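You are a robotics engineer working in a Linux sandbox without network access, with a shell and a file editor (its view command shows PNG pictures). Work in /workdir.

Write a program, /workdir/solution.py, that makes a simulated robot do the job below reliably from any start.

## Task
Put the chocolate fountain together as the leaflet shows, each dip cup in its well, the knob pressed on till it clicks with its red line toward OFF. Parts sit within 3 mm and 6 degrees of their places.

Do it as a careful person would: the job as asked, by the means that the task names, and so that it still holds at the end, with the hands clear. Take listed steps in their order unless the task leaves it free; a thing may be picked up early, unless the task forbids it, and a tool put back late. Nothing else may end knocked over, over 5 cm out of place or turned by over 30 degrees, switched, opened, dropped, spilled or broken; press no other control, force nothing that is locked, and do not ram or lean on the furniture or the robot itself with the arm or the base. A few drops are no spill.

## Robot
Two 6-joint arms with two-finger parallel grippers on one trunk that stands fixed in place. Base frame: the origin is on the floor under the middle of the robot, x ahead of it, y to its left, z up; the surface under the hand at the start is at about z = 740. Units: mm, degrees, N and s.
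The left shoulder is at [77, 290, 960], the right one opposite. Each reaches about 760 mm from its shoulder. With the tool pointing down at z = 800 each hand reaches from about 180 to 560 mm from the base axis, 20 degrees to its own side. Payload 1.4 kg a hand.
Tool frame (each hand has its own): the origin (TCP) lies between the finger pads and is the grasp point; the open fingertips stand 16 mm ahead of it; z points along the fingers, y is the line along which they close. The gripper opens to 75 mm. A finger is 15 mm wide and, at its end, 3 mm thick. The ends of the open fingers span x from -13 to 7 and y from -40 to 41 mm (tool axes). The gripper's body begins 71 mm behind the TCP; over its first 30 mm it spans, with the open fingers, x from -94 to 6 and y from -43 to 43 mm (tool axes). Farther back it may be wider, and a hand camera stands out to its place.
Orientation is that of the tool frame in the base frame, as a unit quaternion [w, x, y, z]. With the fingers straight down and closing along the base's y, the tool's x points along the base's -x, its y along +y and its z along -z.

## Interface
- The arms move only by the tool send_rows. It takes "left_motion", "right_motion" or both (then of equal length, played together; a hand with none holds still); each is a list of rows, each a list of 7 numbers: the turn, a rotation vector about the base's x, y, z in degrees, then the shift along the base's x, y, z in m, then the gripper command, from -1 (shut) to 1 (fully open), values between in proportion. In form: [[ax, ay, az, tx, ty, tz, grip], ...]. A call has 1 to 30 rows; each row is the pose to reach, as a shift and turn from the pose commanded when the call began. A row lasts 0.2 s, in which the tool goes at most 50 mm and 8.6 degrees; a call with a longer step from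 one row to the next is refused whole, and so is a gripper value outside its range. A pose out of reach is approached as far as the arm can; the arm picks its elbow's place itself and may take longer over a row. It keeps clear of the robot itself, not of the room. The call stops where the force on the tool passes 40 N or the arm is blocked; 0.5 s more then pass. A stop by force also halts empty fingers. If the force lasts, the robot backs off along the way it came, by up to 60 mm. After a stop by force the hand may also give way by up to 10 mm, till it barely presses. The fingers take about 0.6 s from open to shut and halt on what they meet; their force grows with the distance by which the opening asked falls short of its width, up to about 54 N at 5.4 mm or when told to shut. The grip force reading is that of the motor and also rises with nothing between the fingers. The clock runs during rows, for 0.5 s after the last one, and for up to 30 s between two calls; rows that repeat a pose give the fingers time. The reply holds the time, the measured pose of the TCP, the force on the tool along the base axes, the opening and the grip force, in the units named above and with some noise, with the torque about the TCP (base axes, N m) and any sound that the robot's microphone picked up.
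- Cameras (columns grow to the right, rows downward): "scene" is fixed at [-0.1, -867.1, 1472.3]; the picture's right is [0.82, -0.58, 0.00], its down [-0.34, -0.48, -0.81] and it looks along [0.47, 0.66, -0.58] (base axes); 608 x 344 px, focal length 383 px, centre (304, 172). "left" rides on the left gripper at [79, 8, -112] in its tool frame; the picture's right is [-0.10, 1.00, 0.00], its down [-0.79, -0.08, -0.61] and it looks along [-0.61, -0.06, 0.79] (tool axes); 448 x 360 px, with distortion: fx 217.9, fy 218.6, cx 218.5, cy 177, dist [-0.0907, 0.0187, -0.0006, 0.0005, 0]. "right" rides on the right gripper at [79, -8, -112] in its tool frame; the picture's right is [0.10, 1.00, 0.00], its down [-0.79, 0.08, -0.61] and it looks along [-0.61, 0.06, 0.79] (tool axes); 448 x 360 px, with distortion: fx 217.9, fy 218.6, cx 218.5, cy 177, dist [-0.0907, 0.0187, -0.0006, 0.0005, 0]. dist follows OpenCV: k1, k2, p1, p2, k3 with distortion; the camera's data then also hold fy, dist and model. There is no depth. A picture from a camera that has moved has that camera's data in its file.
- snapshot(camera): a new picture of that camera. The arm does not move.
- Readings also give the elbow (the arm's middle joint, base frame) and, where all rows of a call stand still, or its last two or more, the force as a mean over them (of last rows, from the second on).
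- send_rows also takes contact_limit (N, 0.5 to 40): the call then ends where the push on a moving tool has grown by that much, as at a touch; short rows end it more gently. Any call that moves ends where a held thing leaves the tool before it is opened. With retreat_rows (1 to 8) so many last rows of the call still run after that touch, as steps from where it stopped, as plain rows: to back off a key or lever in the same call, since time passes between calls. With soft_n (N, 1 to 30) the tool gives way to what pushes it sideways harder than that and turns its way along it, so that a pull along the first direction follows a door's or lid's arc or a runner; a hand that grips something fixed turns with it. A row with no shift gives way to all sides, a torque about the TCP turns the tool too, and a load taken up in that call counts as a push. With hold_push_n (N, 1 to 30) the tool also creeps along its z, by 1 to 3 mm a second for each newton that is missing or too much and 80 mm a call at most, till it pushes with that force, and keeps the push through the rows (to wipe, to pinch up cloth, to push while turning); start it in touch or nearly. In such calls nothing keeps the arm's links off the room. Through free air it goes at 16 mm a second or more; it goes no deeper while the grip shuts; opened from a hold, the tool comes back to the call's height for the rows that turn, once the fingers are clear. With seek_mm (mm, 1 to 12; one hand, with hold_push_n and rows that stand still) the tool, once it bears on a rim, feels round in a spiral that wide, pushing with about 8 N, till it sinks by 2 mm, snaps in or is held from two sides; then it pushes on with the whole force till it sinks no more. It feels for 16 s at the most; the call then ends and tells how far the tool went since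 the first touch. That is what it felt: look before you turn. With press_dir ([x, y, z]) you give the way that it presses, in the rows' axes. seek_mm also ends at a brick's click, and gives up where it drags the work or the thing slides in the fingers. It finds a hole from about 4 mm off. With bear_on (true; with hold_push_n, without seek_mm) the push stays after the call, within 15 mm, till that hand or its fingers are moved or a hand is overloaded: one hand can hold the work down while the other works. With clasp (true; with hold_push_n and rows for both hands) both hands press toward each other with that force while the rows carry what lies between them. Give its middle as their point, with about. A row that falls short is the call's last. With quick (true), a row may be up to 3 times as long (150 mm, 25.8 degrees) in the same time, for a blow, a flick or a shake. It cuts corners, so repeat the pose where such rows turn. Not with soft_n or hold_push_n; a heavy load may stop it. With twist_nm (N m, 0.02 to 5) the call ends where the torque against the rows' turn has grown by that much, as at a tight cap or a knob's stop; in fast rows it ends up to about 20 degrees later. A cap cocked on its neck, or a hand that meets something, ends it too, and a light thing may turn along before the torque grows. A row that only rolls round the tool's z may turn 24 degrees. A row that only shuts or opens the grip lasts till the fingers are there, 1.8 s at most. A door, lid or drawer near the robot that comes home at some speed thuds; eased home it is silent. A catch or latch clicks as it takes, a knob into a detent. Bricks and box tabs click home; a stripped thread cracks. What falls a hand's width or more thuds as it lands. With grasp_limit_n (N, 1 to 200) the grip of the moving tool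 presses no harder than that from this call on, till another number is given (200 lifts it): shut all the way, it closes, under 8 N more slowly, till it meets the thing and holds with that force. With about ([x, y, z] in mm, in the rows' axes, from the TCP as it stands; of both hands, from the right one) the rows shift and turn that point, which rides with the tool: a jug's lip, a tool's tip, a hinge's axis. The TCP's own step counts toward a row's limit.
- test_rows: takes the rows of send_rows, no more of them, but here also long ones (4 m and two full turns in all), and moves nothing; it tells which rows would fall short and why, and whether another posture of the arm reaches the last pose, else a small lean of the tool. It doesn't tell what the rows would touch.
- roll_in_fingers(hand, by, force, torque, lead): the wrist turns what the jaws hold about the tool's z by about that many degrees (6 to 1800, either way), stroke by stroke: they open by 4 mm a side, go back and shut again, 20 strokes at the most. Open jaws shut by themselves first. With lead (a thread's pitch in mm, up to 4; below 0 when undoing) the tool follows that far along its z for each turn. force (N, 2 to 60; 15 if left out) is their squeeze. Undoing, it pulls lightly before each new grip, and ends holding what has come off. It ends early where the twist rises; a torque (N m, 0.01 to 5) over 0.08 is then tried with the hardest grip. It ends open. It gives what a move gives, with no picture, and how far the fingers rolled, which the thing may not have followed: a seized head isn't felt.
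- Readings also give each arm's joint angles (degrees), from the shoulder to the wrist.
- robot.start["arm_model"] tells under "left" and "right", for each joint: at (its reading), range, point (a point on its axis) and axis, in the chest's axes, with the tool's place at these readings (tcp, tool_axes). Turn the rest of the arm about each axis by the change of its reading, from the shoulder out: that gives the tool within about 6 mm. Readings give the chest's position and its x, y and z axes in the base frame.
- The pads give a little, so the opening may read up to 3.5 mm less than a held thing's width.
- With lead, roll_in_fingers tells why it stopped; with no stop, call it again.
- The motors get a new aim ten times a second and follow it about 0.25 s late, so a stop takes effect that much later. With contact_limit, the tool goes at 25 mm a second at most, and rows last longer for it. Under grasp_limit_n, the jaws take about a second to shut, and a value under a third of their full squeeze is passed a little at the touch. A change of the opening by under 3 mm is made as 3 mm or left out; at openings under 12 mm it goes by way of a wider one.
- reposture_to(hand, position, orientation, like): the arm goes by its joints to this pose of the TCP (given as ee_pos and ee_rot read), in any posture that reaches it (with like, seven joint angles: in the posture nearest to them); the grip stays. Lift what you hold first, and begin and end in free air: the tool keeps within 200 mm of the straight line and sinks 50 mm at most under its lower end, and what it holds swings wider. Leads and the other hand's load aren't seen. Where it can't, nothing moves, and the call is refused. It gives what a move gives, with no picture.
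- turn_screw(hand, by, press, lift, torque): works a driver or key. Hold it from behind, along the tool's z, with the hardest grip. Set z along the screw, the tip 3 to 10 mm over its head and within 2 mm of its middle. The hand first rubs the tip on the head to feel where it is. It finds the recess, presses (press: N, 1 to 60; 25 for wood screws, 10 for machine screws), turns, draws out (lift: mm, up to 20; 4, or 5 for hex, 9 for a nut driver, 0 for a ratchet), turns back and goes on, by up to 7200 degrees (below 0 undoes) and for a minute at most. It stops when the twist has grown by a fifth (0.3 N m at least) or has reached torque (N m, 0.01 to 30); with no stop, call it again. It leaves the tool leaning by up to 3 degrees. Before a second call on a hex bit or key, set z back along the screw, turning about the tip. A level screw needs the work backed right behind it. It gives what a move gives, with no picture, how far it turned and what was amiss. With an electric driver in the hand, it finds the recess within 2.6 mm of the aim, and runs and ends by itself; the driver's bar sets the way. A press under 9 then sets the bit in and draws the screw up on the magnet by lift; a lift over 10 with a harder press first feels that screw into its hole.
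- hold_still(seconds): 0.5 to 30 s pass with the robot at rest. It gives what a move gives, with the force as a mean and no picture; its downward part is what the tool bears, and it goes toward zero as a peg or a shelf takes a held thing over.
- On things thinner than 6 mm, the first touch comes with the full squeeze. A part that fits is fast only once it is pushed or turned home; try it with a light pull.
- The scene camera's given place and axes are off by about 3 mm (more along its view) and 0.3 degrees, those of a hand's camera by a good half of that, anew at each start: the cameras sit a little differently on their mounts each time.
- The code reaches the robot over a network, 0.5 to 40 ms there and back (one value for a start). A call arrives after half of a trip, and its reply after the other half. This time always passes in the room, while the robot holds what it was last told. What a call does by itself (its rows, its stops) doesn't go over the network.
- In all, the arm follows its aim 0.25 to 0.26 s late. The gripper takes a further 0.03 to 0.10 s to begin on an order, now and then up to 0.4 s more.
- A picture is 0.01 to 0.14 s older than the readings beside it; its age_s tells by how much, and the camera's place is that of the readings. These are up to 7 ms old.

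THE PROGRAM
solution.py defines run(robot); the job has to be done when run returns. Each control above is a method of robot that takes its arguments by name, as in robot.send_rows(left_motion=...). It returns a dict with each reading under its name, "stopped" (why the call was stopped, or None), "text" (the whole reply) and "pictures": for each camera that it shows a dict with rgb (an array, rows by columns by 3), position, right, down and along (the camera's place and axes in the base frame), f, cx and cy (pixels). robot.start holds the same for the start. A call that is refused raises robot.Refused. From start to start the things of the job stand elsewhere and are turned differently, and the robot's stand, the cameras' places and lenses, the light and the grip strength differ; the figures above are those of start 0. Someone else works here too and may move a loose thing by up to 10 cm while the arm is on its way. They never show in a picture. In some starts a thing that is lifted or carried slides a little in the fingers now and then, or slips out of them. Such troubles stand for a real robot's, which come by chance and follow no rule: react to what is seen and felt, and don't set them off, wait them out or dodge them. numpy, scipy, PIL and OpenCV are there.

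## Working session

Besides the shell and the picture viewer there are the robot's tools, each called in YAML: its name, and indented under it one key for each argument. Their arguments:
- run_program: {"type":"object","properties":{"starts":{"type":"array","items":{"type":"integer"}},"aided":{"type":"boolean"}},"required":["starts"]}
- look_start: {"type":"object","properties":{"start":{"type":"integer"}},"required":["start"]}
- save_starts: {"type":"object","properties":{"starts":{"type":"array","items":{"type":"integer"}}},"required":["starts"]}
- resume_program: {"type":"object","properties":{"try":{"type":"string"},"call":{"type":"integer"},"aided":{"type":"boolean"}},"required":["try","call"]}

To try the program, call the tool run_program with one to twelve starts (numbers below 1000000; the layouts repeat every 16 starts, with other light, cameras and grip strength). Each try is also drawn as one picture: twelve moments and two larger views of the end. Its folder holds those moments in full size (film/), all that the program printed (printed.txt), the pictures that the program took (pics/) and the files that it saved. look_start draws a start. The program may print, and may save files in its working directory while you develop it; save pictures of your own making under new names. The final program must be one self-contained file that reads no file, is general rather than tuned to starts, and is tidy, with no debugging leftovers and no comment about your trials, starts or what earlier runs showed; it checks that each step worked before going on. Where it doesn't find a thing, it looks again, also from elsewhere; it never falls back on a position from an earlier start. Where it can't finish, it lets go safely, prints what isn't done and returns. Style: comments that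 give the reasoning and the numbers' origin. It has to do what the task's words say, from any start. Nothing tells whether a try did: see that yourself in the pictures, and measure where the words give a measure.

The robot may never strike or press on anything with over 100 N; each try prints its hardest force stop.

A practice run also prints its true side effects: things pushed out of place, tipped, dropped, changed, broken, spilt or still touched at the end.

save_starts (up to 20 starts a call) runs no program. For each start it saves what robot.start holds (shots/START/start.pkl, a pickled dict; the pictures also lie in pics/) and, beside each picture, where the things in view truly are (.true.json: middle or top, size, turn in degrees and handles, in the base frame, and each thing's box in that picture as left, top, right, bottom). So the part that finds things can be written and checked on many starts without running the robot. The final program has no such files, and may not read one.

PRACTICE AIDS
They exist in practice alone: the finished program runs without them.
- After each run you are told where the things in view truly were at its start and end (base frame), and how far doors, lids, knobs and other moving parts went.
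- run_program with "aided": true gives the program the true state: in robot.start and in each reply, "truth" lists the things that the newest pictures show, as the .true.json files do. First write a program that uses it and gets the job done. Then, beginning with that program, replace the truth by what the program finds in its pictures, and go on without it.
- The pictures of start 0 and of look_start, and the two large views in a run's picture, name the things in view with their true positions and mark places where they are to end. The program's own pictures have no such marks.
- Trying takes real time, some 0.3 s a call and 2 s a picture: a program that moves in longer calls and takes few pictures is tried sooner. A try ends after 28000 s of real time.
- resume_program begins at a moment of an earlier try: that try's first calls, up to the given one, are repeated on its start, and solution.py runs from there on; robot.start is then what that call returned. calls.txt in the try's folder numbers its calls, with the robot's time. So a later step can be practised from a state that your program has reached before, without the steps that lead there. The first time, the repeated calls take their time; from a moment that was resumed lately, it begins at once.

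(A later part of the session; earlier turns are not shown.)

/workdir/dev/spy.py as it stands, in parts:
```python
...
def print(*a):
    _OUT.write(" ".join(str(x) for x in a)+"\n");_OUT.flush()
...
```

```bash
cd /workdir; cmp solution.py final_2030.py && echo same; wc -l solution.py; ls runs | tail -5
```

```text
same
2152 solution.py
059_start221
059_start222
059_start37
059_start77
060_start223
```

run_program:
  starts: [224,225,226,227,228,229,230,231,232,233,234,235]

```text
start 224: the program ran to its end; ended at 573 s after 396 calls; force stops 0; side effects: none; picture: runs/061_start224/film.png
truly, at the start (base frame, mm): fountain base middle [504.0, -23.0, 777.0], turned -93.0 degrees; fountain basin middle [408.0, 392.0, 769.0], turned -115.0 degrees; long tower sleeve middle [366.0, 130.0, 762.0], turned 65.0 degrees; large fountain tier middle [644.0, 407.0, 756.0], turned -152.0 degrees; short tower sleeve middle [484.0, 204.0, 755.0], turned 178.0 degrees; medium fountain tier middle [325.0, -284.0, 756.0], turned 108.0 degrees; short tower sleeve middle [338.0, -97.0, 755.0], turned 59.0 degrees; small fountain tier middle [397.0, -472.0, 756.0], turned -35.0 degrees; fountain auger middle [653.0, -320.0, 864.0], turned -113.0 degrees; fountain crown middle [401.0, 238.0, 753.0], turned 143.0 degrees; pink dip cup middle [506.0, -383.0, 763.0], turned -25.0 degrees; teal dip cup middle [621.0, -531.0, 763.0], turned -4.0 degrees; yellow dip cup middle [426.0, -230.0, 763.0], turned 7.0 degrees; purple dip cup middle [545.0, -301.0, 763.0], turned -55.0 degrees; control knob middle [342.0, -19.0, 749.0], turned -53.0 degrees; fountain leaflet middle [729.0, 72.0, 873.0], turned -90.0 degrees
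truly, at the end (base frame, mm): fountain base middle [504.0, -23.0, 777.0], turned -93.0 degrees; fountain basin middle [522.0, -23.0, 835.0], turned -166.0 degrees; long tower sleeve middle [523.0, -24.0, 878.0], turned 61.0 degrees; large fountain tier middle [523.0, -24.0, 908.0], turned 166.0 degrees; short tower sleeve middle [523.0, -24.0, 931.0], turned 159.0 degrees; medium fountain tier middle [523.0, -25.0, 954.0], turned 87.0 degrees; short tower sleeve middle [522.0, -25.0, 977.0], turned 80.0 degrees; small fountain tier middle [522.0, -24.0, 1000.0], turned 23.0 degrees; fountain auger middle [523.0, -24.0, 922.0], turned -79.0 degrees; fountain crown middle [521.0, -25.0, 1021.0], turned 112.0 degrees; pink dip cup middle [471.0, 98.0, 775.0], turned 30.0 degrees; teal dip cup middle [550.0, 93.0, 775.0], turned 60.0 degrees; yellow dip cup middle [457.0, -138.0, 775.0], turned -18.0 degrees; purple dip cup middle [538.0, -143.0, 775.0], turned -36.0 degrees; control knob middle [438.0, -19.0, 775.0], turned -93.0 degrees

start 225: the program ran to its end; ended at 568 s after 386 calls; force stops 0; side effects: none; picture: runs/061_start225/film.png
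truly, at the start (base frame, mm): fountain base middle [494.0, -15.0, 777.0], turned -92.0 degrees; fountain basin middle [358.0, 434.0, 769.0], turned -139.0 degrees; long tower sleeve middle [565.0, 363.0, 762.0], turned -114.0 degrees; large fountain tier middle [714.0, 410.0, 756.0], turned -30.0 degrees; short tower sleeve middle [510.0, 208.0, 755.0], turned 32.0 degrees; medium fountain tier middle [298.0, -221.0, 756.0], turned -127.0 degrees; short tower sleeve middle [324.0, -87.0, 755.0], turned 83.0 degrees; small fountain tier middle [356.0, -360.0, 756.0], turned -54.0 degrees; fountain auger middle [585.0, -305.0, 864.0], turned -90.0 degrees; fountain crown middle [330.0, 92.0, 753.0], turned -96.0 degrees; pink dip cup middle [463.0, -293.0, 763.0], turned 5.0 degrees; teal dip cup middle [601.0, -430.0, 763.0], turned -8.0 degrees; yellow dip cup middle [425.0, -226.0, 763.0], turned 0.0 degrees; purple dip cup middle [696.0, -296.0, 763.0], turned 139.0 degrees; control knob middle [300.0, 231.0, 749.0], turned -67.0 degrees; auger holder middle [585.0, -305.0, 770.0], turned -90.0 degrees
truly, at the end (base frame, mm): fountain base middle [494.0, -15.0, 777.0], turned -92.0 degrees; fountain basin middle [512.0, -16.0, 835.0], turned 167.0 degrees; long tower sleeve middle [512.0, -17.0, 878.0], turned -157.0 degrees; large fountain tier middle [512.0, -17.0, 908.0], turned -76.0 degrees; short tower sleeve middle [512.0, -17.0, 931.0], turned 8.0 degrees; medium fountain tier middle [512.0, -17.0, 954.0], turned -90.0 degrees; short tower sleeve middle [513.0, -17.0, 977.0], turned 105.0 degrees; small fountain tier middle [513.0, -17.0, 1000.0], turned 24.0 degrees; fountain auger middle [513.0, -17.0, 922.0], turned -57.0 degrees; fountain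 crown middle [513.0, -17.0, 1021.0], turned -126.0 degrees; pink dip cup middle [460.0, 105.0, 775.0], turned 80.0 degrees; teal dip cup middle [540.0, 101.0, 775.0], turned 45.0 degrees; yellow dip cup middle [450.0, -131.0, 775.0], turned -21.0 degrees; purple dip cup middle [530.0, -135.0, 775.0], turned -167.0 degrees; control knob middle [428.0, -12.0, 775.0], turned -93.0 degrees; auger holder middle [583.0, -305.0, 770.0], turned -90.0 degrees

start 226: the program ran to its end; ended at 634 s after 419 calls; force stops 0; side effects: none; picture: runs/061_start226/film.png
truly, at the start (base frame, mm): fountain base middle [525.0, 80.0, 777.0], turned -90.0 degrees; fountain basin middle [424.0, 385.0, 769.0], turned -85.0 degrees; long tower sleeve middle [553.0, 297.0, 762.0], turned -106.0 degrees; large fountain tier middle [617.0, 441.0, 756.0], turned 97.0 degrees; short tower sleeve middle [677.0, 203.0, 755.0], turned -1.0 degrees; medium fountain tier middle [383.0, -154.0, 756.0], turned 110.0 degrees; short tower sleeve middle [375.0, -14.0, 755.0], turned 134.0 degrees; small fountain tier middle [417.0, -274.0, 756.0], turned 92.0 degrees; fountain auger middle [558.0, -310.0, 864.0], turned -102.0 degrees; fountain crown middle [374.0, 210.0, 753.0], turned -58.0 degrees; pink dip cup middle [426.0, -403.0, 763.0], turned 83.0 degrees; teal dip cup middle [498.0, -172.0, 763.0], turned 85.0 degrees; yellow dip cup middle [551.0, -410.0, 763.0], turned -8.0 degrees; purple dip cup middle [662.0, -75.0, 763.0], turned 21.0 degrees; control knob middle [675.0, 55.0, 749.0], turned 46.0 degrees; auger holder middle [558.0, -310.0, 770.0], turned -102.0 degrees
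truly, at the end (base frame, mm): fountain base middle [525.0, 80.0, 777.0], turned -90.0 degrees; fountain basin middle [543.0, 79.0, 835.0], turned -123.0 degrees; long tower sleeve middle [543.0, 80.0, 878.0], turned -126.0 degrees; large fountain tier middle [543.0, 80.0, 908.0], turned 58.0 degrees; short tower sleeve middle [543.0, 79.0, 977.0], turned -3.0 degrees; medium fountain tier middle [544.0, 79.0, 954.0], turned 132.0 degrees; short tower sleeve middle [543.0, 80.0, 931.0], turned 154.0 degrees; small fountain tier middle [543.0, 79.0, 1000.0], turned 133.0 degrees; fountain auger middle [542.0, 79.0, 922.0], turned -64.0 degrees; fountain crown middle [543.0, 78.0, 1021.0], turned -40.0 degrees; pink dip cup middle [485.0, 198.0, 775.0], turned 148.0 degrees; teal dip cup middle [565.0, 198.0, 775.0], turned 119.0 degrees; yellow dip cup middle [485.0, -37.0, 775.0], turned 37.0 degrees; purple dip cup middle [564.0, -38.0, 775.0], turned 28.0 degrees; control knob middle [459.0, 80.0, 775.0], turned -89.0 degrees; auger holder middle [556.0, -310.0, 770.0], turned -102.0 degrees

start 227: the program ran to its end; ended at 706 s after 478 calls; force stops 0; side effects: none; picture: runs/061_start227/film.png
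truly, at the start (base frame, mm): fountain base middle [498.0, 71.0, 777.0], turned -93.0 degrees; fountain basin middle [384.0, 367.0, 769.0], turned -159.0 degrees; long tower sleeve middle [349.0, 193.0, 762.0], turned 84.0 degrees; large fountain tier middle [579.0, 399.0, 756.0], turned -86.0 degrees; short tower sleeve middle [701.0, 274.0, 755.0], turned 157.0 degrees; medium fountain tier middle [327.0, -196.0, 756.0], turned -34.0 degrees; short tower sleeve middle [324.0, -27.0, 755.0], turned -67.0 degrees; small fountain tier middle [371.0, -447.0, 756.0], turned 114.0 degrees; fountain auger middle [644.0, -285.0, 864.0], turned -102.0 degrees; fountain crown middle [283.0, 99.0, 753.0], turned -56.0 degrees; pink dip cup middle [569.0, -434.0, 763.0], turned -94.0 degrees; teal dip cup middle [358.0, -318.0, 763.0], turned -104.0 degrees; yellow dip cup middle [451.0, -237.0, 763.0], turned 34.0 degrees; purple dip cup middle [537.0, -277.0, 763.0], turned -133.0 degrees; control knob middle [532.0, -133.0, 749.0], turned -77.0 degrees; auger holder middle [644.0, -285.0, 770.0], turned -102.0 degrees
truly, at the end (base frame, mm): fountain base middle [498.0, 71.0, 777.0], turned -93.0 degrees; fountain basin middle [516.0, 69.0, 835.0], turned 164.0 degrees; long tower sleeve middle [516.0, 69.0, 878.0], turned 82.0 degrees; large fountain tier middle [517.0, 69.0, 908.0], turned -125.0 degrees; short tower sleeve middle [517.0, 69.0, 931.0], turned 177.0 degrees; medium fountain tier middle [517.0, 70.0, 954.0], turned -5.0 degrees; short tower sleeve middle [517.0, 70.0, 977.0], turned -51.0 degrees; small fountain tier middle [517.0, 70.0, 1000.0], turned -165.0 degrees; fountain auger middle [517.0, 70.0, 922.0], turned -65.0 degrees; fountain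 crown middle [517.0, 71.0, 1021.0], turned -5.0 degrees; pink dip cup middle [465.0, 191.0, 775.0], turned -25.0 degrees; teal dip cup middle [543.0, 187.0, 775.0], turned -14.0 degrees; yellow dip cup middle [452.0, -45.0, 775.0], turned 58.0 degrees; purple dip cup middle [532.0, -48.0, 775.0], turned -108.0 degrees; control knob middle [432.0, 74.0, 775.0], turned -94.0 degrees

start 228: the program ran to its end; ended at 599 s after 391 calls; force stops 0; side effects: none; picture: runs/061_start228/film.png
truly, at the start (base frame, mm): fountain base middle [511.0, -24.0, 777.0], turned -93.0 degrees; fountain basin middle [341.0, 335.0, 769.0], turned -64.0 degrees; long tower sleeve middle [496.0, 280.0, 762.0], turned 61.0 degrees; large fountain tier middle [523.0, 436.0, 756.0], turned 12.0 degrees; short tower sleeve middle [586.0, 262.0, 755.0], turned -94.0 degrees; medium fountain tier middle [393.0, -309.0, 756.0], turned -154.0 degrees; short tower sleeve middle [363.0, -96.0, 755.0], turned -159.0 degrees; small fountain tier middle [344.0, -539.0, 756.0], turned -46.0 degrees; fountain auger middle [676.0, -297.0, 864.0], turned -84.0 degrees; fountain crown middle [342.0, 10.0, 753.0], turned 99.0 degrees; pink dip cup middle [485.0, -536.0, 763.0], turned 8.0 degrees; teal dip cup middle [684.0, -450.0, 763.0], turned -164.0 degrees; yellow dip cup middle [511.0, -272.0, 763.0], turned 84.0 degrees; purple dip cup middle [456.0, -455.0, 763.0], turned 167.0 degrees; control knob middle [323.0, 85.0, 749.0], turned 65.0 degrees
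truly, at the end (base frame, mm): fountain base middle [511.0, -24.0, 777.0], turned -93.0 degrees; fountain basin middle [529.0, -25.0, 835.0], turned -134.0 degrees; long tower sleeve middle [529.0, -25.0, 878.0], turned 29.0 degrees; large fountain tier middle [530.0, -25.0, 908.0], turned -40.0 degrees; short tower sleeve middle [530.0, -26.0, 931.0], turned -125.0 degrees; medium fountain tier middle [530.0, -26.0, 954.0], turned -128.0 degrees; short tower sleeve middle [530.0, -26.0, 977.0], turned -145.0 degrees; small fountain tier middle [530.0, -25.0, 1000.0], turned 37.0 degrees; fountain auger middle [530.0, -25.0, 922.0], turned -53.0 degrees; fountain crown middle [530.0, -25.0, 1021.0], turned 75.0 degrees; pink dip cup middle [479.0, 97.0, 775.0], turned 80.0 degrees; teal dip cup middle [557.0, 92.0, 775.0], turned -133.0 degrees; yellow dip cup middle [465.0, -139.0, 775.0], turned 102.0 degrees; purple dip cup middle [545.0, -143.0, 775.0], turned -156.0 degrees; control knob middle [445.0, -20.0, 775.0], turned -93.0 degrees

start 229: the program ran to its end; ended at 567 s after 384 calls; force stops 0; side effects: none; picture: runs/061_start229/film.png
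truly, at the start (base frame, mm): fountain base middle [506.0, -70.0, 777.0], turned -90.0 degrees; fountain basin middle [375.0, 205.0, 769.0], turned 100.0 degrees; long tower sleeve middle [566.0, 150.0, 762.0], turned -68.0 degrees; large fountain tier middle [752.0, 290.0, 756.0], turned 6.0 degrees; short tower sleeve middle [392.0, 362.0, 755.0], turned -152.0 degrees; medium fountain tier middle [330.0, -339.0, 756.0], turned -10.0 degrees; short tower sleeve middle [357.0, -174.0, 755.0], turned 140.0 degrees; small fountain tier middle [366.0, -528.0, 756.0], turned 140.0 degrees; fountain auger middle [604.0, -447.0, 864.0], turned -104.0 degrees; fountain crown middle [326.0, 68.0, 753.0], turned -21.0 degrees; pink dip cup middle [493.0, -421.0, 763.0], turned -21.0 degrees; teal dip cup middle [466.0, -535.0, 763.0], turned -168.0 degrees; yellow dip cup middle [438.0, -337.0, 763.0], turned -137.0 degrees; purple dip cup middle [552.0, -298.0, 763.0], turned 39.0 degrees; control knob middle [339.0, -52.0, 749.0], turned -25.0 degrees; auger holder middle [604.0, -447.0, 770.0], turned -104.0 degrees
truly, at the end (base frame, mm): fountain base middle [506.0, -70.0, 777.0], turned -90.0 degrees; fountain basin middle [524.0, -69.0, 835.0], turned 68.0 degrees; long tower sleeve middle [524.0, -69.0, 878.0], turned -90.0 degrees; large fountain tier middle [524.0, -70.0, 908.0], turned -30.0 degrees; short tower sleeve middle [525.0, -70.0, 977.0], turned 119.0 degrees; medium fountain tier middle [524.0, -70.0, 954.0], turned 66.0 degrees; short tower sleeve middle [524.0, -70.0, 931.0], turned 140.0 degrees; small fountain tier middle [525.0, -70.0, 1000.0], turned -153.0 degrees; fountain auger middle [524.0, -71.0, 922.0], turned -61.0 degrees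; fountain crown middle [524.0, -70.0, 1021.0], turned -50.0 degrees; pink dip cup middle [467.0, 49.0, 775.0], turned 37.0 degrees; teal dip cup middle [546.0, 47.0, 775.0], turned -101.0 degrees; yellow dip cup middle [465.0, -188.0, 775.0], turned -115.0 degrees; purple dip cup middle [544.0, -188.0, 775.0], turned 52.0 degrees; control knob middle [440.0, -69.0, 775.0], turned -90.0 degrees; auger holder middle [602.0, -447.0, 770.0], turned -104.0 degrees

start 230: the program ran to its end; ended at 657 s after 451 calls; force stops 0; side effects: none; picture: runs/061_start230/film.png
truly, at the start (base frame, mm): fountain base middle [563.0, -4.0, 777.0], turned 91.0 degrees; fountain basin middle [493.0, 361.0, 769.0], turned 122.0 degrees; long tower sleeve middle [490.0, 210.0, 762.0], turned -94.0 degrees; large fountain tier middle [680.0, 279.0, 756.0], turned -180.0 degrees; short tower sleeve middle [424.0, 181.0, 755.0], turned 13.0 degrees; medium fountain tier middle [420.0, -258.0, 756.0], turned -90.0 degrees; short tower sleeve middle [424.0, -98.0, 755.0], turned 85.0 degrees; small fountain tier middle [461.0, -388.0, 756.0], turned -179.0 degrees; fountain auger middle [651.0, -392.0, 864.0], turned -88.0 degrees; fountain crown middle [349.0, 159.0, 753.0], turned -107.0 degrees; pink dip cup middle [561.0, -387.0, 763.0], turned -82.0 degrees; teal dip cup middle [456.0, -505.0, 763.0], turned -2.0 degrees; yellow dip cup middle [522.0, -267.0, 763.0], turned -126.0 degrees; control knob middle [389.0, -154.0, 749.0], turned -4.0 degrees; auger holder middle [651.0, -392.0, 770.0], turned -88.0 degrees
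truly, at the end (base frame, mm): fountain base middle [563.0, -4.0, 777.0], turned 91.0 degrees; fountain basin middle [545.0, -4.0, 835.0], turned 81.0 degrees; long tower sleeve middle [545.0, -5.0, 878.0], turned -117.0 degrees; large fountain tier middle [544.0, -5.0, 908.0], turned 150.0 degrees; short tower sleeve middle [544.0, -5.0, 931.0], turned 9.0 degrees; medium fountain tier middle [544.0, -6.0, 954.0], turned -66.0 degrees; short tower sleeve middle [544.0, -6.0, 977.0], turned 88.0 degrees; small fountain tier middle [544.0, -6.0, 1000.0], turned -135.0 degrees; fountain auger middle [545.0, -4.0, 922.0], turned -43.0 degrees; fountain crown middle [545.0, -5.0, 1021.0], turned -134.0 degrees; pink dip cup middle [605.0, -121.0, 775.0], turned -55.0 degrees; teal dip cup middle [526.0, -122.0, 775.0], turned 46.0 degrees; yellow dip cup middle [601.0, 116.0, 775.0], turned -105.0 degrees; purple dip cup middle [521.0, 114.0, 775.0], turned 126.0 degrees

start 231: the program ran to its end; ended at 609 s after 407 calls; force stops 0; side effects: none; picture: runs/061_start231/film.png
truly, at the start (base frame, mm): fountain base middle [511.0, 23.0, 777.0], turned -97.0 degrees; fountain basin middle [393.0, 420.0, 769.0], turned 66.0 degrees; long tower sleeve middle [713.0, 255.0, 762.0], turned -4.0 degrees; large fountain tier middle [664.0, 402.0, 756.0], turned 46.0 degrees; short tower sleeve middle [417.0, 272.0, 755.0], turned -115.0 degrees; medium fountain tier middle [367.0, -225.0, 756.0], turned 106.0 degrees; short tower sleeve middle [334.0, -54.0, 755.0], turned 167.0 degrees; small fountain tier middle [298.0, -379.0, 756.0], turned -134.0 degrees; fountain auger middle [588.0, -248.0, 864.0], turned -93.0 degrees; fountain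 crown middle [322.0, 191.0, 753.0], turned -96.0 degrees; pink dip cup middle [445.0, -371.0, 763.0], turned 93.0 degrees; teal dip cup middle [445.0, -440.0, 763.0], turned -84.0 degrees; yellow dip cup middle [623.0, -366.0, 763.0], turned -56.0 degrees; purple dip cup middle [497.0, -205.0, 763.0], turned 153.0 degrees; control knob middle [302.0, 49.0, 749.0], turned -52.0 degrees; auger holder middle [588.0, -248.0, 770.0], turned -93.0 degrees
truly, at the end (base frame, mm): fountain base middle [511.0, 23.0, 777.0], turned -97.0 degrees; fountain basin middle [530.0, 20.0, 835.0], turned 15.0 degrees; large fountain tier middle [531.0, 20.0, 908.0], turned 5.0 degrees; short tower sleeve middle [531.0, 20.0, 931.0], turned -143.0 degrees; medium fountain tier middle [531.0, 20.0, 954.0], turned 125.0 degrees; short tower sleeve middle [531.0, 21.0, 977.0], turned -175.0 degrees; small fountain tier middle [531.0, 21.0, 1000.0], turned -34.0 degrees; fountain auger middle [531.0, 21.0, 922.0], turned -68.0 degrees; fountain crown middle [530.0, 21.0, 1021.0], turned -56.0 degrees; pink dip cup middle [488.0, 145.0, 775.0], turned 150.0 degrees; teal dip cup middle [566.0, 134.0, 775.0], turned 23.0 degrees; yellow dip cup middle [457.0, -89.0, 775.0], turned -21.0 degrees; purple dip cup middle [536.0, -99.0, 775.0], turned 172.0 degrees; control knob middle [446.0, 31.0, 775.0], turned -98.0 degrees

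start 232: the program ran to its end; ended at 642 s after 404 calls; force stops 0; side effects: none; picture: runs/061_start232/film.png
truly, at the start (base frame, mm): fountain base middle [492.0, 100.0, 777.0], turned -91.0 degrees; fountain basin middle [404.0, 398.0, 769.0], turned -118.0 degrees; long tower sleeve middle [293.0, 108.0, 762.0], turned -96.0 degrees; large fountain tier middle [664.0, 353.0, 756.0], turned 10.0 degrees; short tower sleeve middle [536.0, 551.0, 755.0], turned 1.0 degrees; medium fountain tier middle [316.0, -119.0, 756.0], turned 68.0 degrees; short tower sleeve middle [299.0, 3.0, 755.0], turned -81.0 degrees; small fountain tier middle [340.0, -304.0, 756.0], turned 59.0 degrees; fountain auger middle [519.0, -242.0, 864.0], turned -90.0 degrees; fountain crown middle [338.0, 232.0, 753.0], turned 142.0 degrees; pink dip cup middle [438.0, -458.0, 763.0], turned 20.0 degrees; teal dip cup middle [672.0, -255.0, 763.0], turned -142.0 degrees; yellow dip cup middle [543.0, -372.0, 763.0], turned -130.0 degrees; purple dip cup middle [565.0, -121.0, 763.0], turned 80.0 degrees; control knob middle [359.0, 99.0, 749.0], turned -98.0 degrees; auger holder middle [519.0, -242.0, 770.0], turned -90.0 degrees
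truly, at the end (base frame, mm): fountain base middle [492.0, 100.0, 777.0], turned -91.0 degrees; fountain basin middle [510.0, 100.0, 835.0], turned -157.0 degrees; long tower sleeve middle [511.0, 99.0, 878.0], turned -68.0 degrees; large fountain tier middle [511.0, 100.0, 908.0], turned -19.0 degrees; short tower sleeve middle [512.0, 100.0, 977.0], turned -45.0 degrees; medium fountain tier middle [512.0, 99.0, 954.0], turned 102.0 degrees; short tower sleeve middle [511.0, 100.0, 931.0], turned -45.0 degrees; small fountain tier middle [512.0, 100.0, 1000.0], turned 50.0 degrees; fountain auger middle [512.0, 100.0, 922.0], turned -64.0 degrees; fountain crown middle [512.0, 99.0, 1021.0], turned 168.0 degrees; pink dip cup middle [454.0, 219.0, 775.0], turned 93.0 degrees; teal dip cup middle [534.0, 217.0, 775.0], turned -109.0 degrees; yellow dip cup middle [450.0, -17.0, 775.0], turned -85.0 degrees; purple dip cup middle [530.0, -19.0, 775.0], turned 92.0 degrees; control knob middle [426.0, 101.0, 775.0], turned -92.0 degrees; auger holder middle [516.0, -237.0, 770.0], turned -90.0 degrees

start 233: the program ran to its end; ended at 641 s after 435 calls; force stops 0; side effects: none; picture: runs/061_start233/film.png
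truly, at the start (base frame, mm): fountain base middle [505.0, -94.0, 777.0], turned -91.0 degrees; fountain basin middle [345.0, 321.0, 769.0], turned -94.0 degrees; long tower sleeve middle [441.0, 164.0, 762.0], turned -115.0 degrees; large fountain tier middle [592.0, 268.0, 756.0], turned 167.0 degrees; short tower sleeve middle [358.0, 120.0, 755.0], turned 61.0 degrees; medium fountain tier middle [334.0, -244.0, 756.0], turned -172.0 degrees; short tower sleeve middle [565.0, -348.0, 755.0], turned -68.0 degrees; small fountain tier middle [689.0, -502.0, 756.0], turned -18.0 degrees; fountain auger middle [675.0, -386.0, 864.0], turned -80.0 degrees; fountain crown middle [470.0, 259.0, 753.0], turned -92.0 degrees; pink dip cup middle [460.0, -519.0, 763.0], turned 63.0 degrees; teal dip cup middle [374.0, -530.0, 763.0], turned -69.0 degrees; yellow dip cup middle [470.0, -315.0, 763.0], turned -101.0 degrees; purple dip cup middle [420.0, -420.0, 763.0], turned -12.0 degrees; control knob middle [294.0, -14.0, 749.0], turned -144.0 degrees
truly, at the end (base frame, mm): fountain base middle [505.0, -94.0, 777.0], turned -91.0 degrees; fountain basin middle [523.0, -95.0, 835.0], turned -174.0 degrees; large fountain tier middle [524.0, -95.0, 908.0], turned 146.0 degrees; short tower sleeve middle [524.0, -95.0, 977.0], turned 30.0 degrees; medium fountain tier middle [524.0, -94.0, 954.0], turned 170.0 degrees; short tower sleeve middle [524.0, -95.0, 931.0], turned -38.0 degrees; small fountain tier middle [524.0, -95.0, 1000.0], turned 20.0 degrees; fountain auger middle [524.0, -94.0, 922.0], turned -49.0 degrees; fountain crown middle [523.0, -95.0, 1021.0], turned -126.0 degrees; pink dip cup middle [468.0, 25.0, 775.0], turned 131.0 degrees; teal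 dip cup middle [547.0, 24.0, 775.0], turned 2.0 degrees; yellow dip cup middle [463.0, -211.0, 775.0], turned -86.0 degrees; purple dip cup middle [543.0, -212.0, 775.0], turned 18.0 degrees; control knob middle [439.0, -93.0, 775.0], turned -91.0 degrees

start 234: the program ran to its end; ended at 562 s after 374 calls; force stops 0; side effects: none; picture: runs/061_start234/film.png
truly, at the start (base frame, mm): fountain base middle [500.0, 19.0, 777.0], turned -86.0 degrees; fountain basin middle [371.0, 361.0, 769.0], turned 24.0 degrees; long tower sleeve middle [530.0, 226.0, 762.0], turned -98.0 degrees; large fountain tier middle [628.0, 413.0, 756.0], turned -172.0 degrees; short tower sleeve middle [604.0, 263.0, 755.0], turned -12.0 degrees; medium fountain tier middle [398.0, -227.0, 756.0], turned -140.0 degrees; short tower sleeve middle [331.0, 7.0, 755.0], turned -63.0 degrees; small fountain tier middle [362.0, -371.0, 756.0], turned 93.0 degrees; fountain auger middle [587.0, -293.0, 864.0], turned -88.0 degrees; fountain crown middle [352.0, 140.0, 753.0], turned -79.0 degrees; pink dip cup middle [732.0, -294.0, 763.0], turned -168.0 degrees; teal dip cup middle [506.0, -387.0, 763.0], turned 99.0 degrees; yellow dip cup middle [643.0, -393.0, 763.0], turned 79.0 degrees; purple dip cup middle [571.0, -195.0, 763.0], turned -88.0 degrees; control knob middle [343.0, -127.0, 749.0], turned -84.0 degrees; auger holder middle [587.0, -293.0, 770.0], turned -88.0 degrees
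truly, at the end (base frame, mm): fountain base middle [500.0, 19.0, 777.0], turned -86.0 degrees; fountain basin middle [518.0, 20.0, 835.0], turned -10.0 degrees; large fountain tier middle [518.0, 20.0, 908.0], turned 142.0 degrees; short tower sleeve middle [518.0, 20.0, 931.0], turned -56.0 degrees; medium fountain tier middle [518.0, 20.0, 954.0], turned -99.0 degrees; short tower sleeve middle [518.0, 20.0, 977.0], turned -45.0 degrees; small fountain tier middle [518.0, 20.0, 1000.0], turned 176.0 degrees; fountain auger middle [517.0, 21.0, 922.0], turned -54.0 degrees; fountain crown middle [518.0, 21.0, 1021.0], turned -152.0 degrees; pink dip cup middle [452.0, 133.0, 775.0], turned -174.0 degrees; teal dip cup middle [532.0, 139.0, 775.0], turned 162.0 degrees; yellow dip cup middle [469.0, -102.0, 775.0], turned 107.0 degrees; purple dip cup middle [549.0, -95.0, 775.0], turned -76.0 degrees; control knob middle [434.0, 14.0, 775.0], turned -87.0 degrees; auger holder middle [586.0, -293.0, 770.0], turned -88.0 degrees

start 235: the program ran to its end; ended at 599 s after 387 calls; force stops 0; side effects: none; picture: runs/061_start235/film.png
truly, at the start (base frame, mm): fountain base middle [483.0, 84.0, 777.0], turned -90.0 degrees; fountain basin middle [315.0, 367.0, 769.0], turned -5.0 degrees; long tower sleeve middle [530.0, 504.0, 762.0], turned -14.0 degrees; large fountain tier middle [647.0, 359.0, 756.0], turned -27.0 degrees; short tower sleeve middle [459.0, 344.0, 755.0], turned 32.0 degrees; medium fountain tier middle [278.0, -121.0, 756.0], turned -95.0 degrees; short tower sleeve middle [444.0, -306.0, 755.0], turned 43.0 degrees; small fountain tier middle [265.0, -261.0, 756.0], turned -86.0 degrees; fountain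 auger middle [537.0, -248.0, 864.0], turned -99.0 degrees; fountain crown middle [310.0, 201.0, 753.0], turned -167.0 degrees; pink dip cup middle [382.0, -205.0, 763.0], turned 69.0 degrees; teal dip cup middle [367.0, -282.0, 763.0], turned -167.0 degrees; yellow dip cup middle [624.0, -363.0, 763.0], turned -66.0 degrees; purple dip cup middle [542.0, -148.0, 763.0], turned -157.0 degrees; control knob middle [276.0, -35.0, 749.0], turned -62.0 degrees; auger holder middle [537.0, -248.0, 770.0], turned -99.0 degrees
truly, at the end (base frame, mm): fountain base middle [483.0, 84.0, 777.0], turned -90.0 degrees; fountain basin middle [501.0, 84.0, 835.0], turned -48.0 degrees; long tower sleeve middle [501.0, 84.0, 878.0], turned -60.0 degrees; large fountain tier middle [501.0, 84.0, 908.0], turned -66.0 degrees; short tower sleeve middle [501.0, 84.0, 977.0], turned -1.0 degrees; medium fountain tier middle [502.0, 84.0, 954.0], turned -55.0 degrees; short tower sleeve middle [501.0, 84.0, 931.0], turned 83.0 degrees; small fountain tier middle [501.0, 84.0, 1000.0], turned -19.0 degrees; fountain auger middle [501.0, 84.0, 922.0], turned -64.0 degrees; fountain crown middle [501.0, 84.0, 1021.0], turned -122.0 degrees; pink dip cup middle [442.0, 202.0, 775.0], turned 112.0 degrees; teal dip cup middle [523.0, 202.0, 775.0], turned -92.0 degrees; yellow dip cup middle [443.0, -33.0, 775.0], turned -28.0 degrees; purple dip cup middle [524.0, -32.0, 775.0], turned -145.0 degrees; control knob middle [417.0, 84.0, 775.0], turned -90.0 degrees; auger holder middle [534.0, -248.0, 770.0], turned -99.0 degrees
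```

```bash
cd /workdir; for d in runs/061_start2*; do echo "== $d"; cat $d/printed.txt | head -20; done; ls runs/061_start230 runs/061_start230/film runs/061_start230/pics | head -60
```

```text
== runs/061_start224
== runs/061_start225
== runs/061_start226
== runs/061_start227
== runs/061_start228
== runs/061_start229
== runs/061_start230
== runs/061_start231
== runs/061_start232
== runs/061_start233
== runs/061_start234
== runs/061_start235
runs/061_start230:
calls.txt
film
film.png
pics
printed.txt
solution.py

runs/061_start230/film:
00_0s.png
01_55s.png
02_91s.png
03_119s.png
04_154s.png
05_191s.png
06_225s.png
07_280s.png
08_351s.png
09_439s.png
10_545s.png
11_657s.png

runs/061_start230/pics:
000_left.json
000_left.png
000_right.json
000_right.png
000_scene.json
000_scene.png
002_left.json
002_left.png
003_right.json
003_right.png
006_left.json
006_left.png
007_right.json
007_right.png
009_left.json
009_left.png
010_right.json
010_right.png
013_left.json
013_left.png
014_right.json
014_right.png
016_left.json
016_left.png
017_right.json
017_right.png
019_left.json
019_left.png
020_right.json
020_right.png
026_left.json
026_left.png
028_left.json
028_left.png
032_left.json
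032_left.png
035_left.json
```

View /workdir/runs/061_start230/film.png

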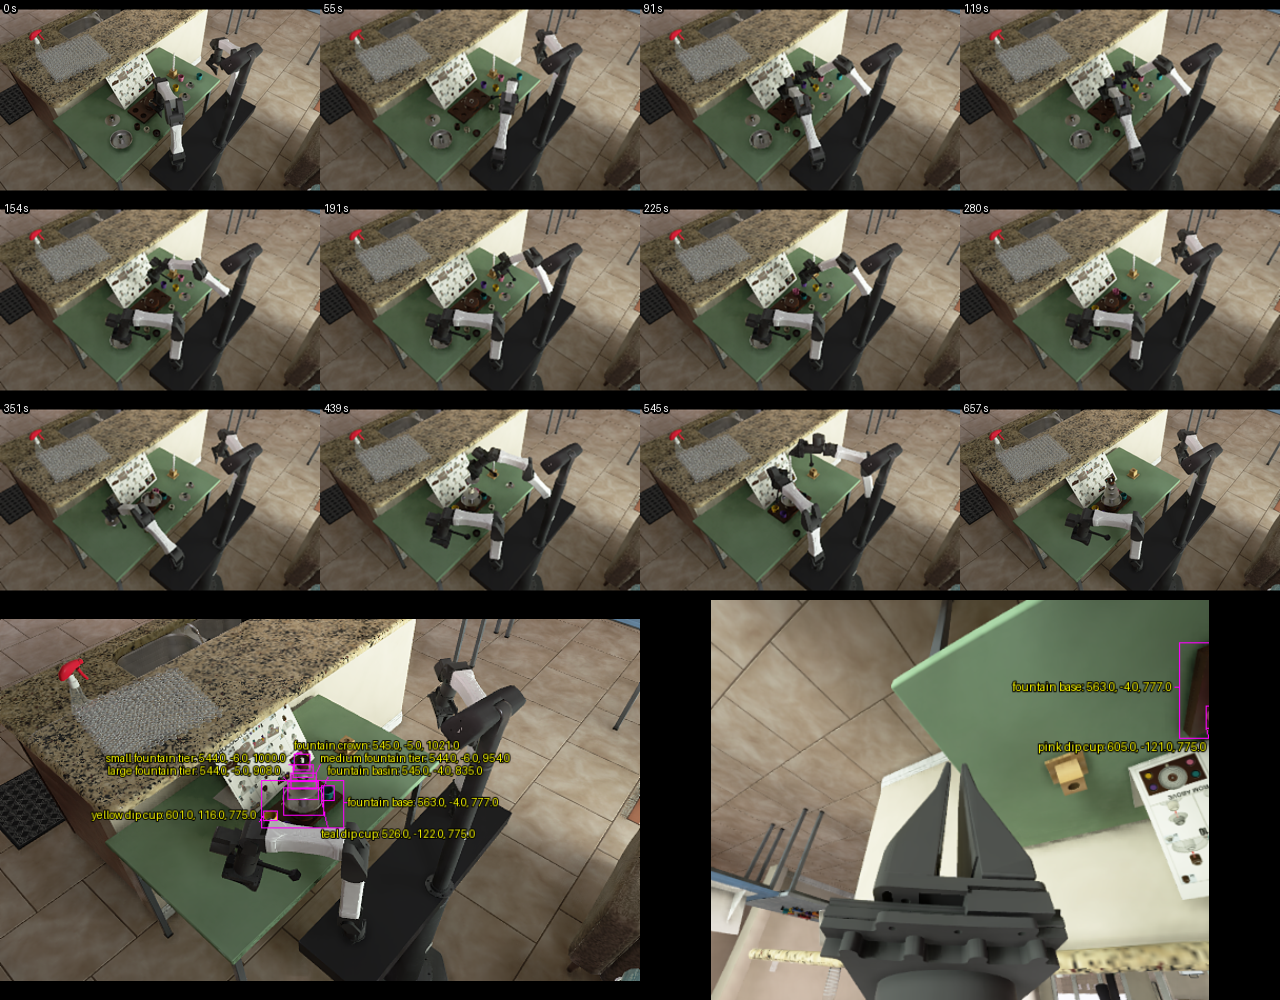

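```bash
cd /workdir/runs/061_start230; sed -n 1,150p calls.txt | cut -c1-170; ls pics/*.png | wc -l
```

```text
1 2.8 s send_rows
2 2.8 s snapshot
3 2.9 s snapshot
4 5.5 s send_rows
5 5.5 s snapshot
6 5.5 s snapshot
7 8.1 s send_rows
8 8.1 s snapshot
9 8.2 s snapshot
10 10.6 s send_rows
11 10.6 s snapshot
12 10.6 s snapshot
13 12.8 s send_rows
14 12.9 s snapshot
15 12.9 s snapshot
16 15.1 s send_rows
17 15.2 s snapshot
18 15.2 s snapshot
19 18.8 s send_rows
20 55.3 s send_rows
21 56.5 s send_rows
22 56.5 s snapshot
23 60.2 s send_rows
24 60.2 s snapshot
25 62.6 s send_rows
26 63.7 s send_rows
27 63.8 s snapshot
28 66.2 s send_rows
29 67.5 s send_rows
30 67.5 s snapshot
31 74.5 s send_rows
32 75.8 s send_rows
33 77.0 s send_rows
34 77.0 s snapshot
35 78.9 s send_rows
36 78.9 s snapshot
37 80.2 s send_rows
38 80.3 s snapshot
39 81.7 s send_rows
40 83.0 s send_rows
41 84.3 s send_rows
42 84.3 s snapshot
43 90.6 s send_rows
44 90.6 s snapshot
45 90.7 s snapshot
46 92.7 s send_rows
47 92.8 s snapshot
48 92.8 s snapshot
49 94.5 s send_rows
50 94.5 s snapshot
51 94.6 s snapshot
52 96.2 s send_rows
53 96.2 s snapshot
54 96.3 s snapshot
55 97.7 s send_rows
56 99.2 s send_rows
57 103.0 s send_rows
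58 106.9 s send_rows
59 110.5 s send_rows
60 114.6 s send_rows
61 118.9 s send_rows
62 120.1 s send_rows
63 120.2 s snapshot
64 120.2 s snapshot
65 123.0 s send_rows
66 124.9 s send_rows
67 126.9 s send_rows
68 128.8 s send_rows
69 134.1 s send_rows
70 134.1 s snapshot
71 135.3 s send_rows
72 137.7 s send_rows
73 137.7 s snapshot
74 141.5 s send_rows
75 141.5 s snapshot
76 145.7 s send_rows
77 145.7 s snapshot
78 153.9 s send_rows
79 159.7 s send_rows
80 159.7 s snapshot
81 162.3 s send_rows
82 162.3 s snapshot
83 164.6 s send_rows
84 165.9 s send_rows
85 165.9 s snapshot
86 171.2 s send_rows
87 171.9 s send_rows
88 171.9 s snapshot
89 173.2 s send_rows
90 173.2 s snapshot
91 174.5 s send_rows
92 174.6 s snapshot
93 175.9 s send_rows
94 175.9 s snapshot
95 177.2 s send_rows
96 178.7 s send_rows
97 180.1 s send_rows
98 180.1 s snapshot
99 181.3 s send_rows
100 183.7 s send_rows
101 183.7 s snapshot
102 188.5 s send_rows
103 188.5 s snapshot
104 191.1 s send_rows
105 191.2 s snapshot
106 192.4 s send_rows
107 193.6 s send_rows
108 195.7 s send_rows
109 197.0 s send_rows
110 197.1 s snapshot
111 201.5 s send_rows
112 202.2 s send_rows
113 202.2 s snapshot
114 203.5 s send_rows
115 203.6 s snapshot
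116 204.8 s send_rows
117 204.9 s snapshot
118 206.2 s send_rows
119 207.7 s send_rows
120 209.2 s send_rows
121 209.3 s snapshot
122 210.4 s send_rows
123 212.7 s send_rows
124 212.7 s snapshot
125 217.4 s send_rows
126 217.5 s snapshot
127 220.0 s send_rows
128 220.0 s snapshot
129 221.3 s send_rows
130 223.4 s send_rows
131 224.7 s send_rows
132 224.8 s snapshot
133 230.5 s send_rows
134 231.2 s send_rows
135 231.3 s snapshot
136 232.6 s send_rows
137 232.6 s snapshot
138 233.9 s send_rows
139 235.4 s send_rows
140 237.0 s send_rows
141 237.0 s snapshot
142 238.1 s send_rows
143 240.4 s send_rows
144 240.4 s snapshot
145 246.4 s send_rows
146 246.5 s snapshot
147 248.8 s send_rows
148 248.8 s snapshot
149 251.1 s send_rows
150 252.4 s send_rows
177
```

```bash
cd /workdir/runs/061_start230; ls pics/*.png | sed 's/pics\///' | sed -n 15,50p | tr '\n' ' '; python3 - <<'E'
import glob,cv2,numpy as np
fs=sorted(glob.glob('pics/*.png'))
sel=[f for f in fs if 60<=int(f.split('/')[1][:3])<=84][:9]
ims=[]
for f in sel:
    im=cv2.imread(f); im=cv2.resize(im,(448,360)); cv2.putText(im,f[5:],(5,20),0,0.6,(0,255,255),2); ims.append(im)
while len(ims)%3: ims.append(np.zeros_like(ims[0]))
cv2.imwrite('/tmp/k230.png',np.vstack([np.hstack(ims[i:i+3]) for i in range(0,len(ims),3)]))
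E
```

```text
020_right.png 026_left.png 028_left.png 032_left.png 035_left.png 040_left.png 042_left.png 045_left.png 049_left.png 052_left.png 053_right.png 055_left.png 056_right.png 058_left.png 059_right.png 062_left.png 063_right.png 075_left.png 076_right.png 084_left.png 087_left.png 090_left.png 092_right.png 096_right.png 099_right.png 102_right.png 106_right.png 108_right.png 110_right.png 112_right.png 116_right.png 120_right.png 122_right.png 125_right.png 130_right.png 134_right.png 
```

View /tmp/k230.png

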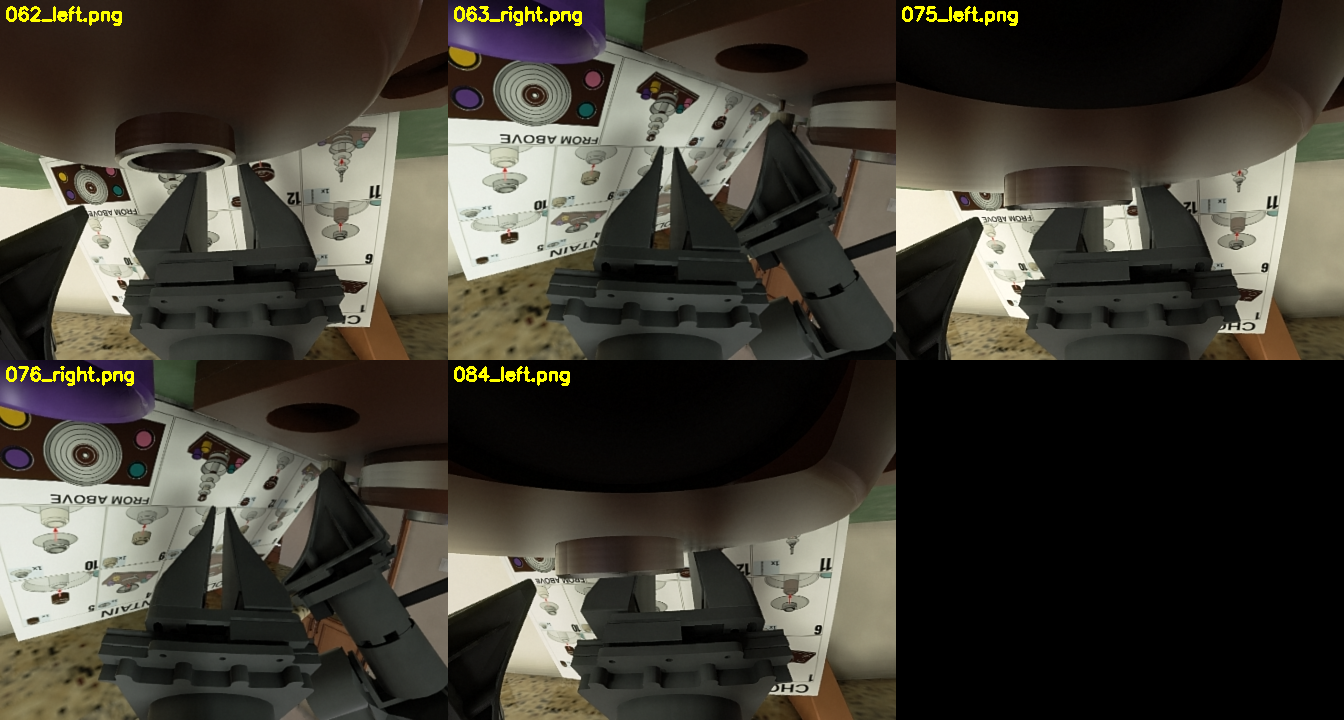

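```bash
cd /workdir/runs/061_start230; python3 - <<'E'
import glob,cv2,numpy as np
fs=sorted(glob.glob('pics/*.png'))
sel=[f for f in fs if 85<=int(f.split('/')[1][:3])<=215]
print(len(sel))
ims=[]
for f in sel[:48]:
    im=cv2.imread(f); im=cv2.resize(im,(224,180)); cv2.putText(im,f[5:-4],(5,14),0,0.45,(0,255,255),1); ims.append(im)
while len(ims)%8: ims.append(np.zeros_like(ims[0]))
cv2.imwrite('/tmp/k230.png',np.vstack([np.hstack(ims[i:i+8]) for i in range(0,len(ims),8)]))
E
```

```text
42
```

View /tmp/k230.png

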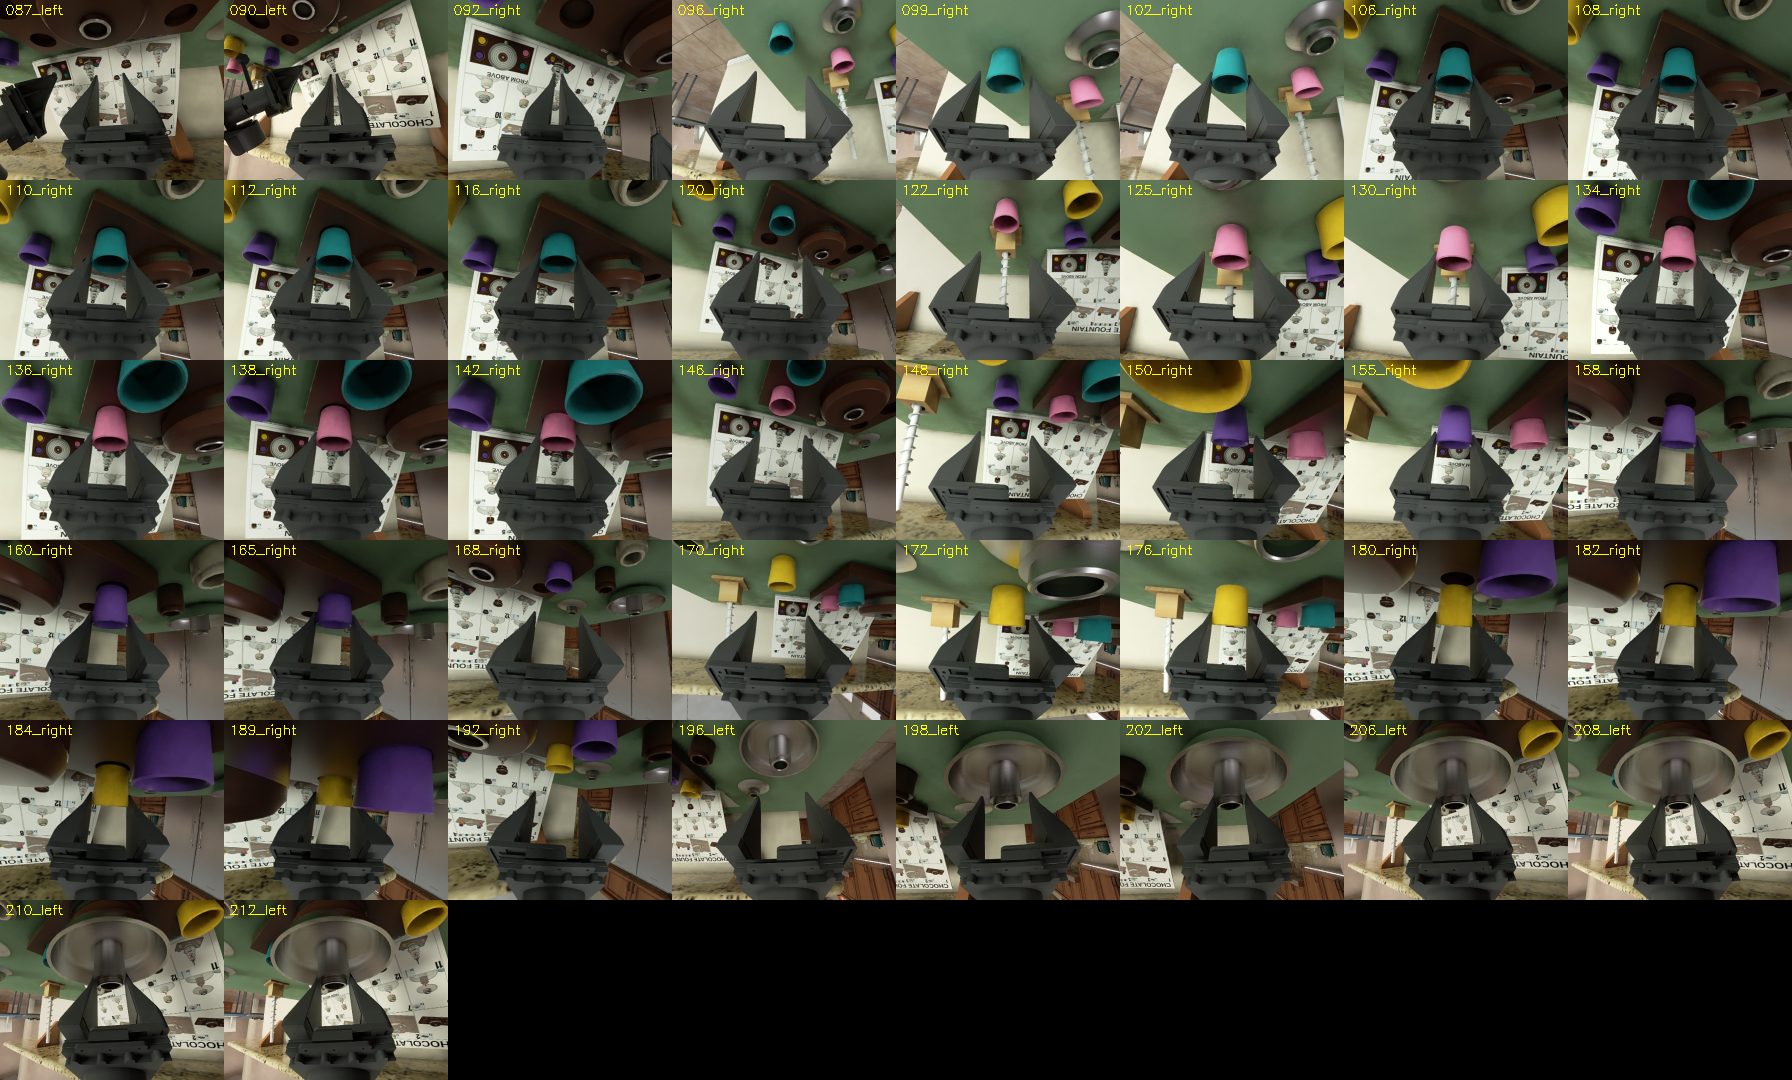

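```bash
cd /workdir; tail -2 runs/061_start230/calls.txt; cp solution.py final_keep.py; cmp final_keep.py final_2030.py && cat > solution.py <<'E'
def run(robot):
    for pos in ([560, -260, 980], [620, -200, 930]):
        try:
            r = robot.reposture_to(hand="right", position=pos, orientation=[0, 0.7071, -0.7071, 0])
        except robot.Refused as e:
            print("refused", e)
            continue
        r = robot.snapshot(camera="right")
        for t in r.get("truth", []):
            print(t)
E
```

```text
450 652.1 s send_rows
451 656.9 s send_rows
```

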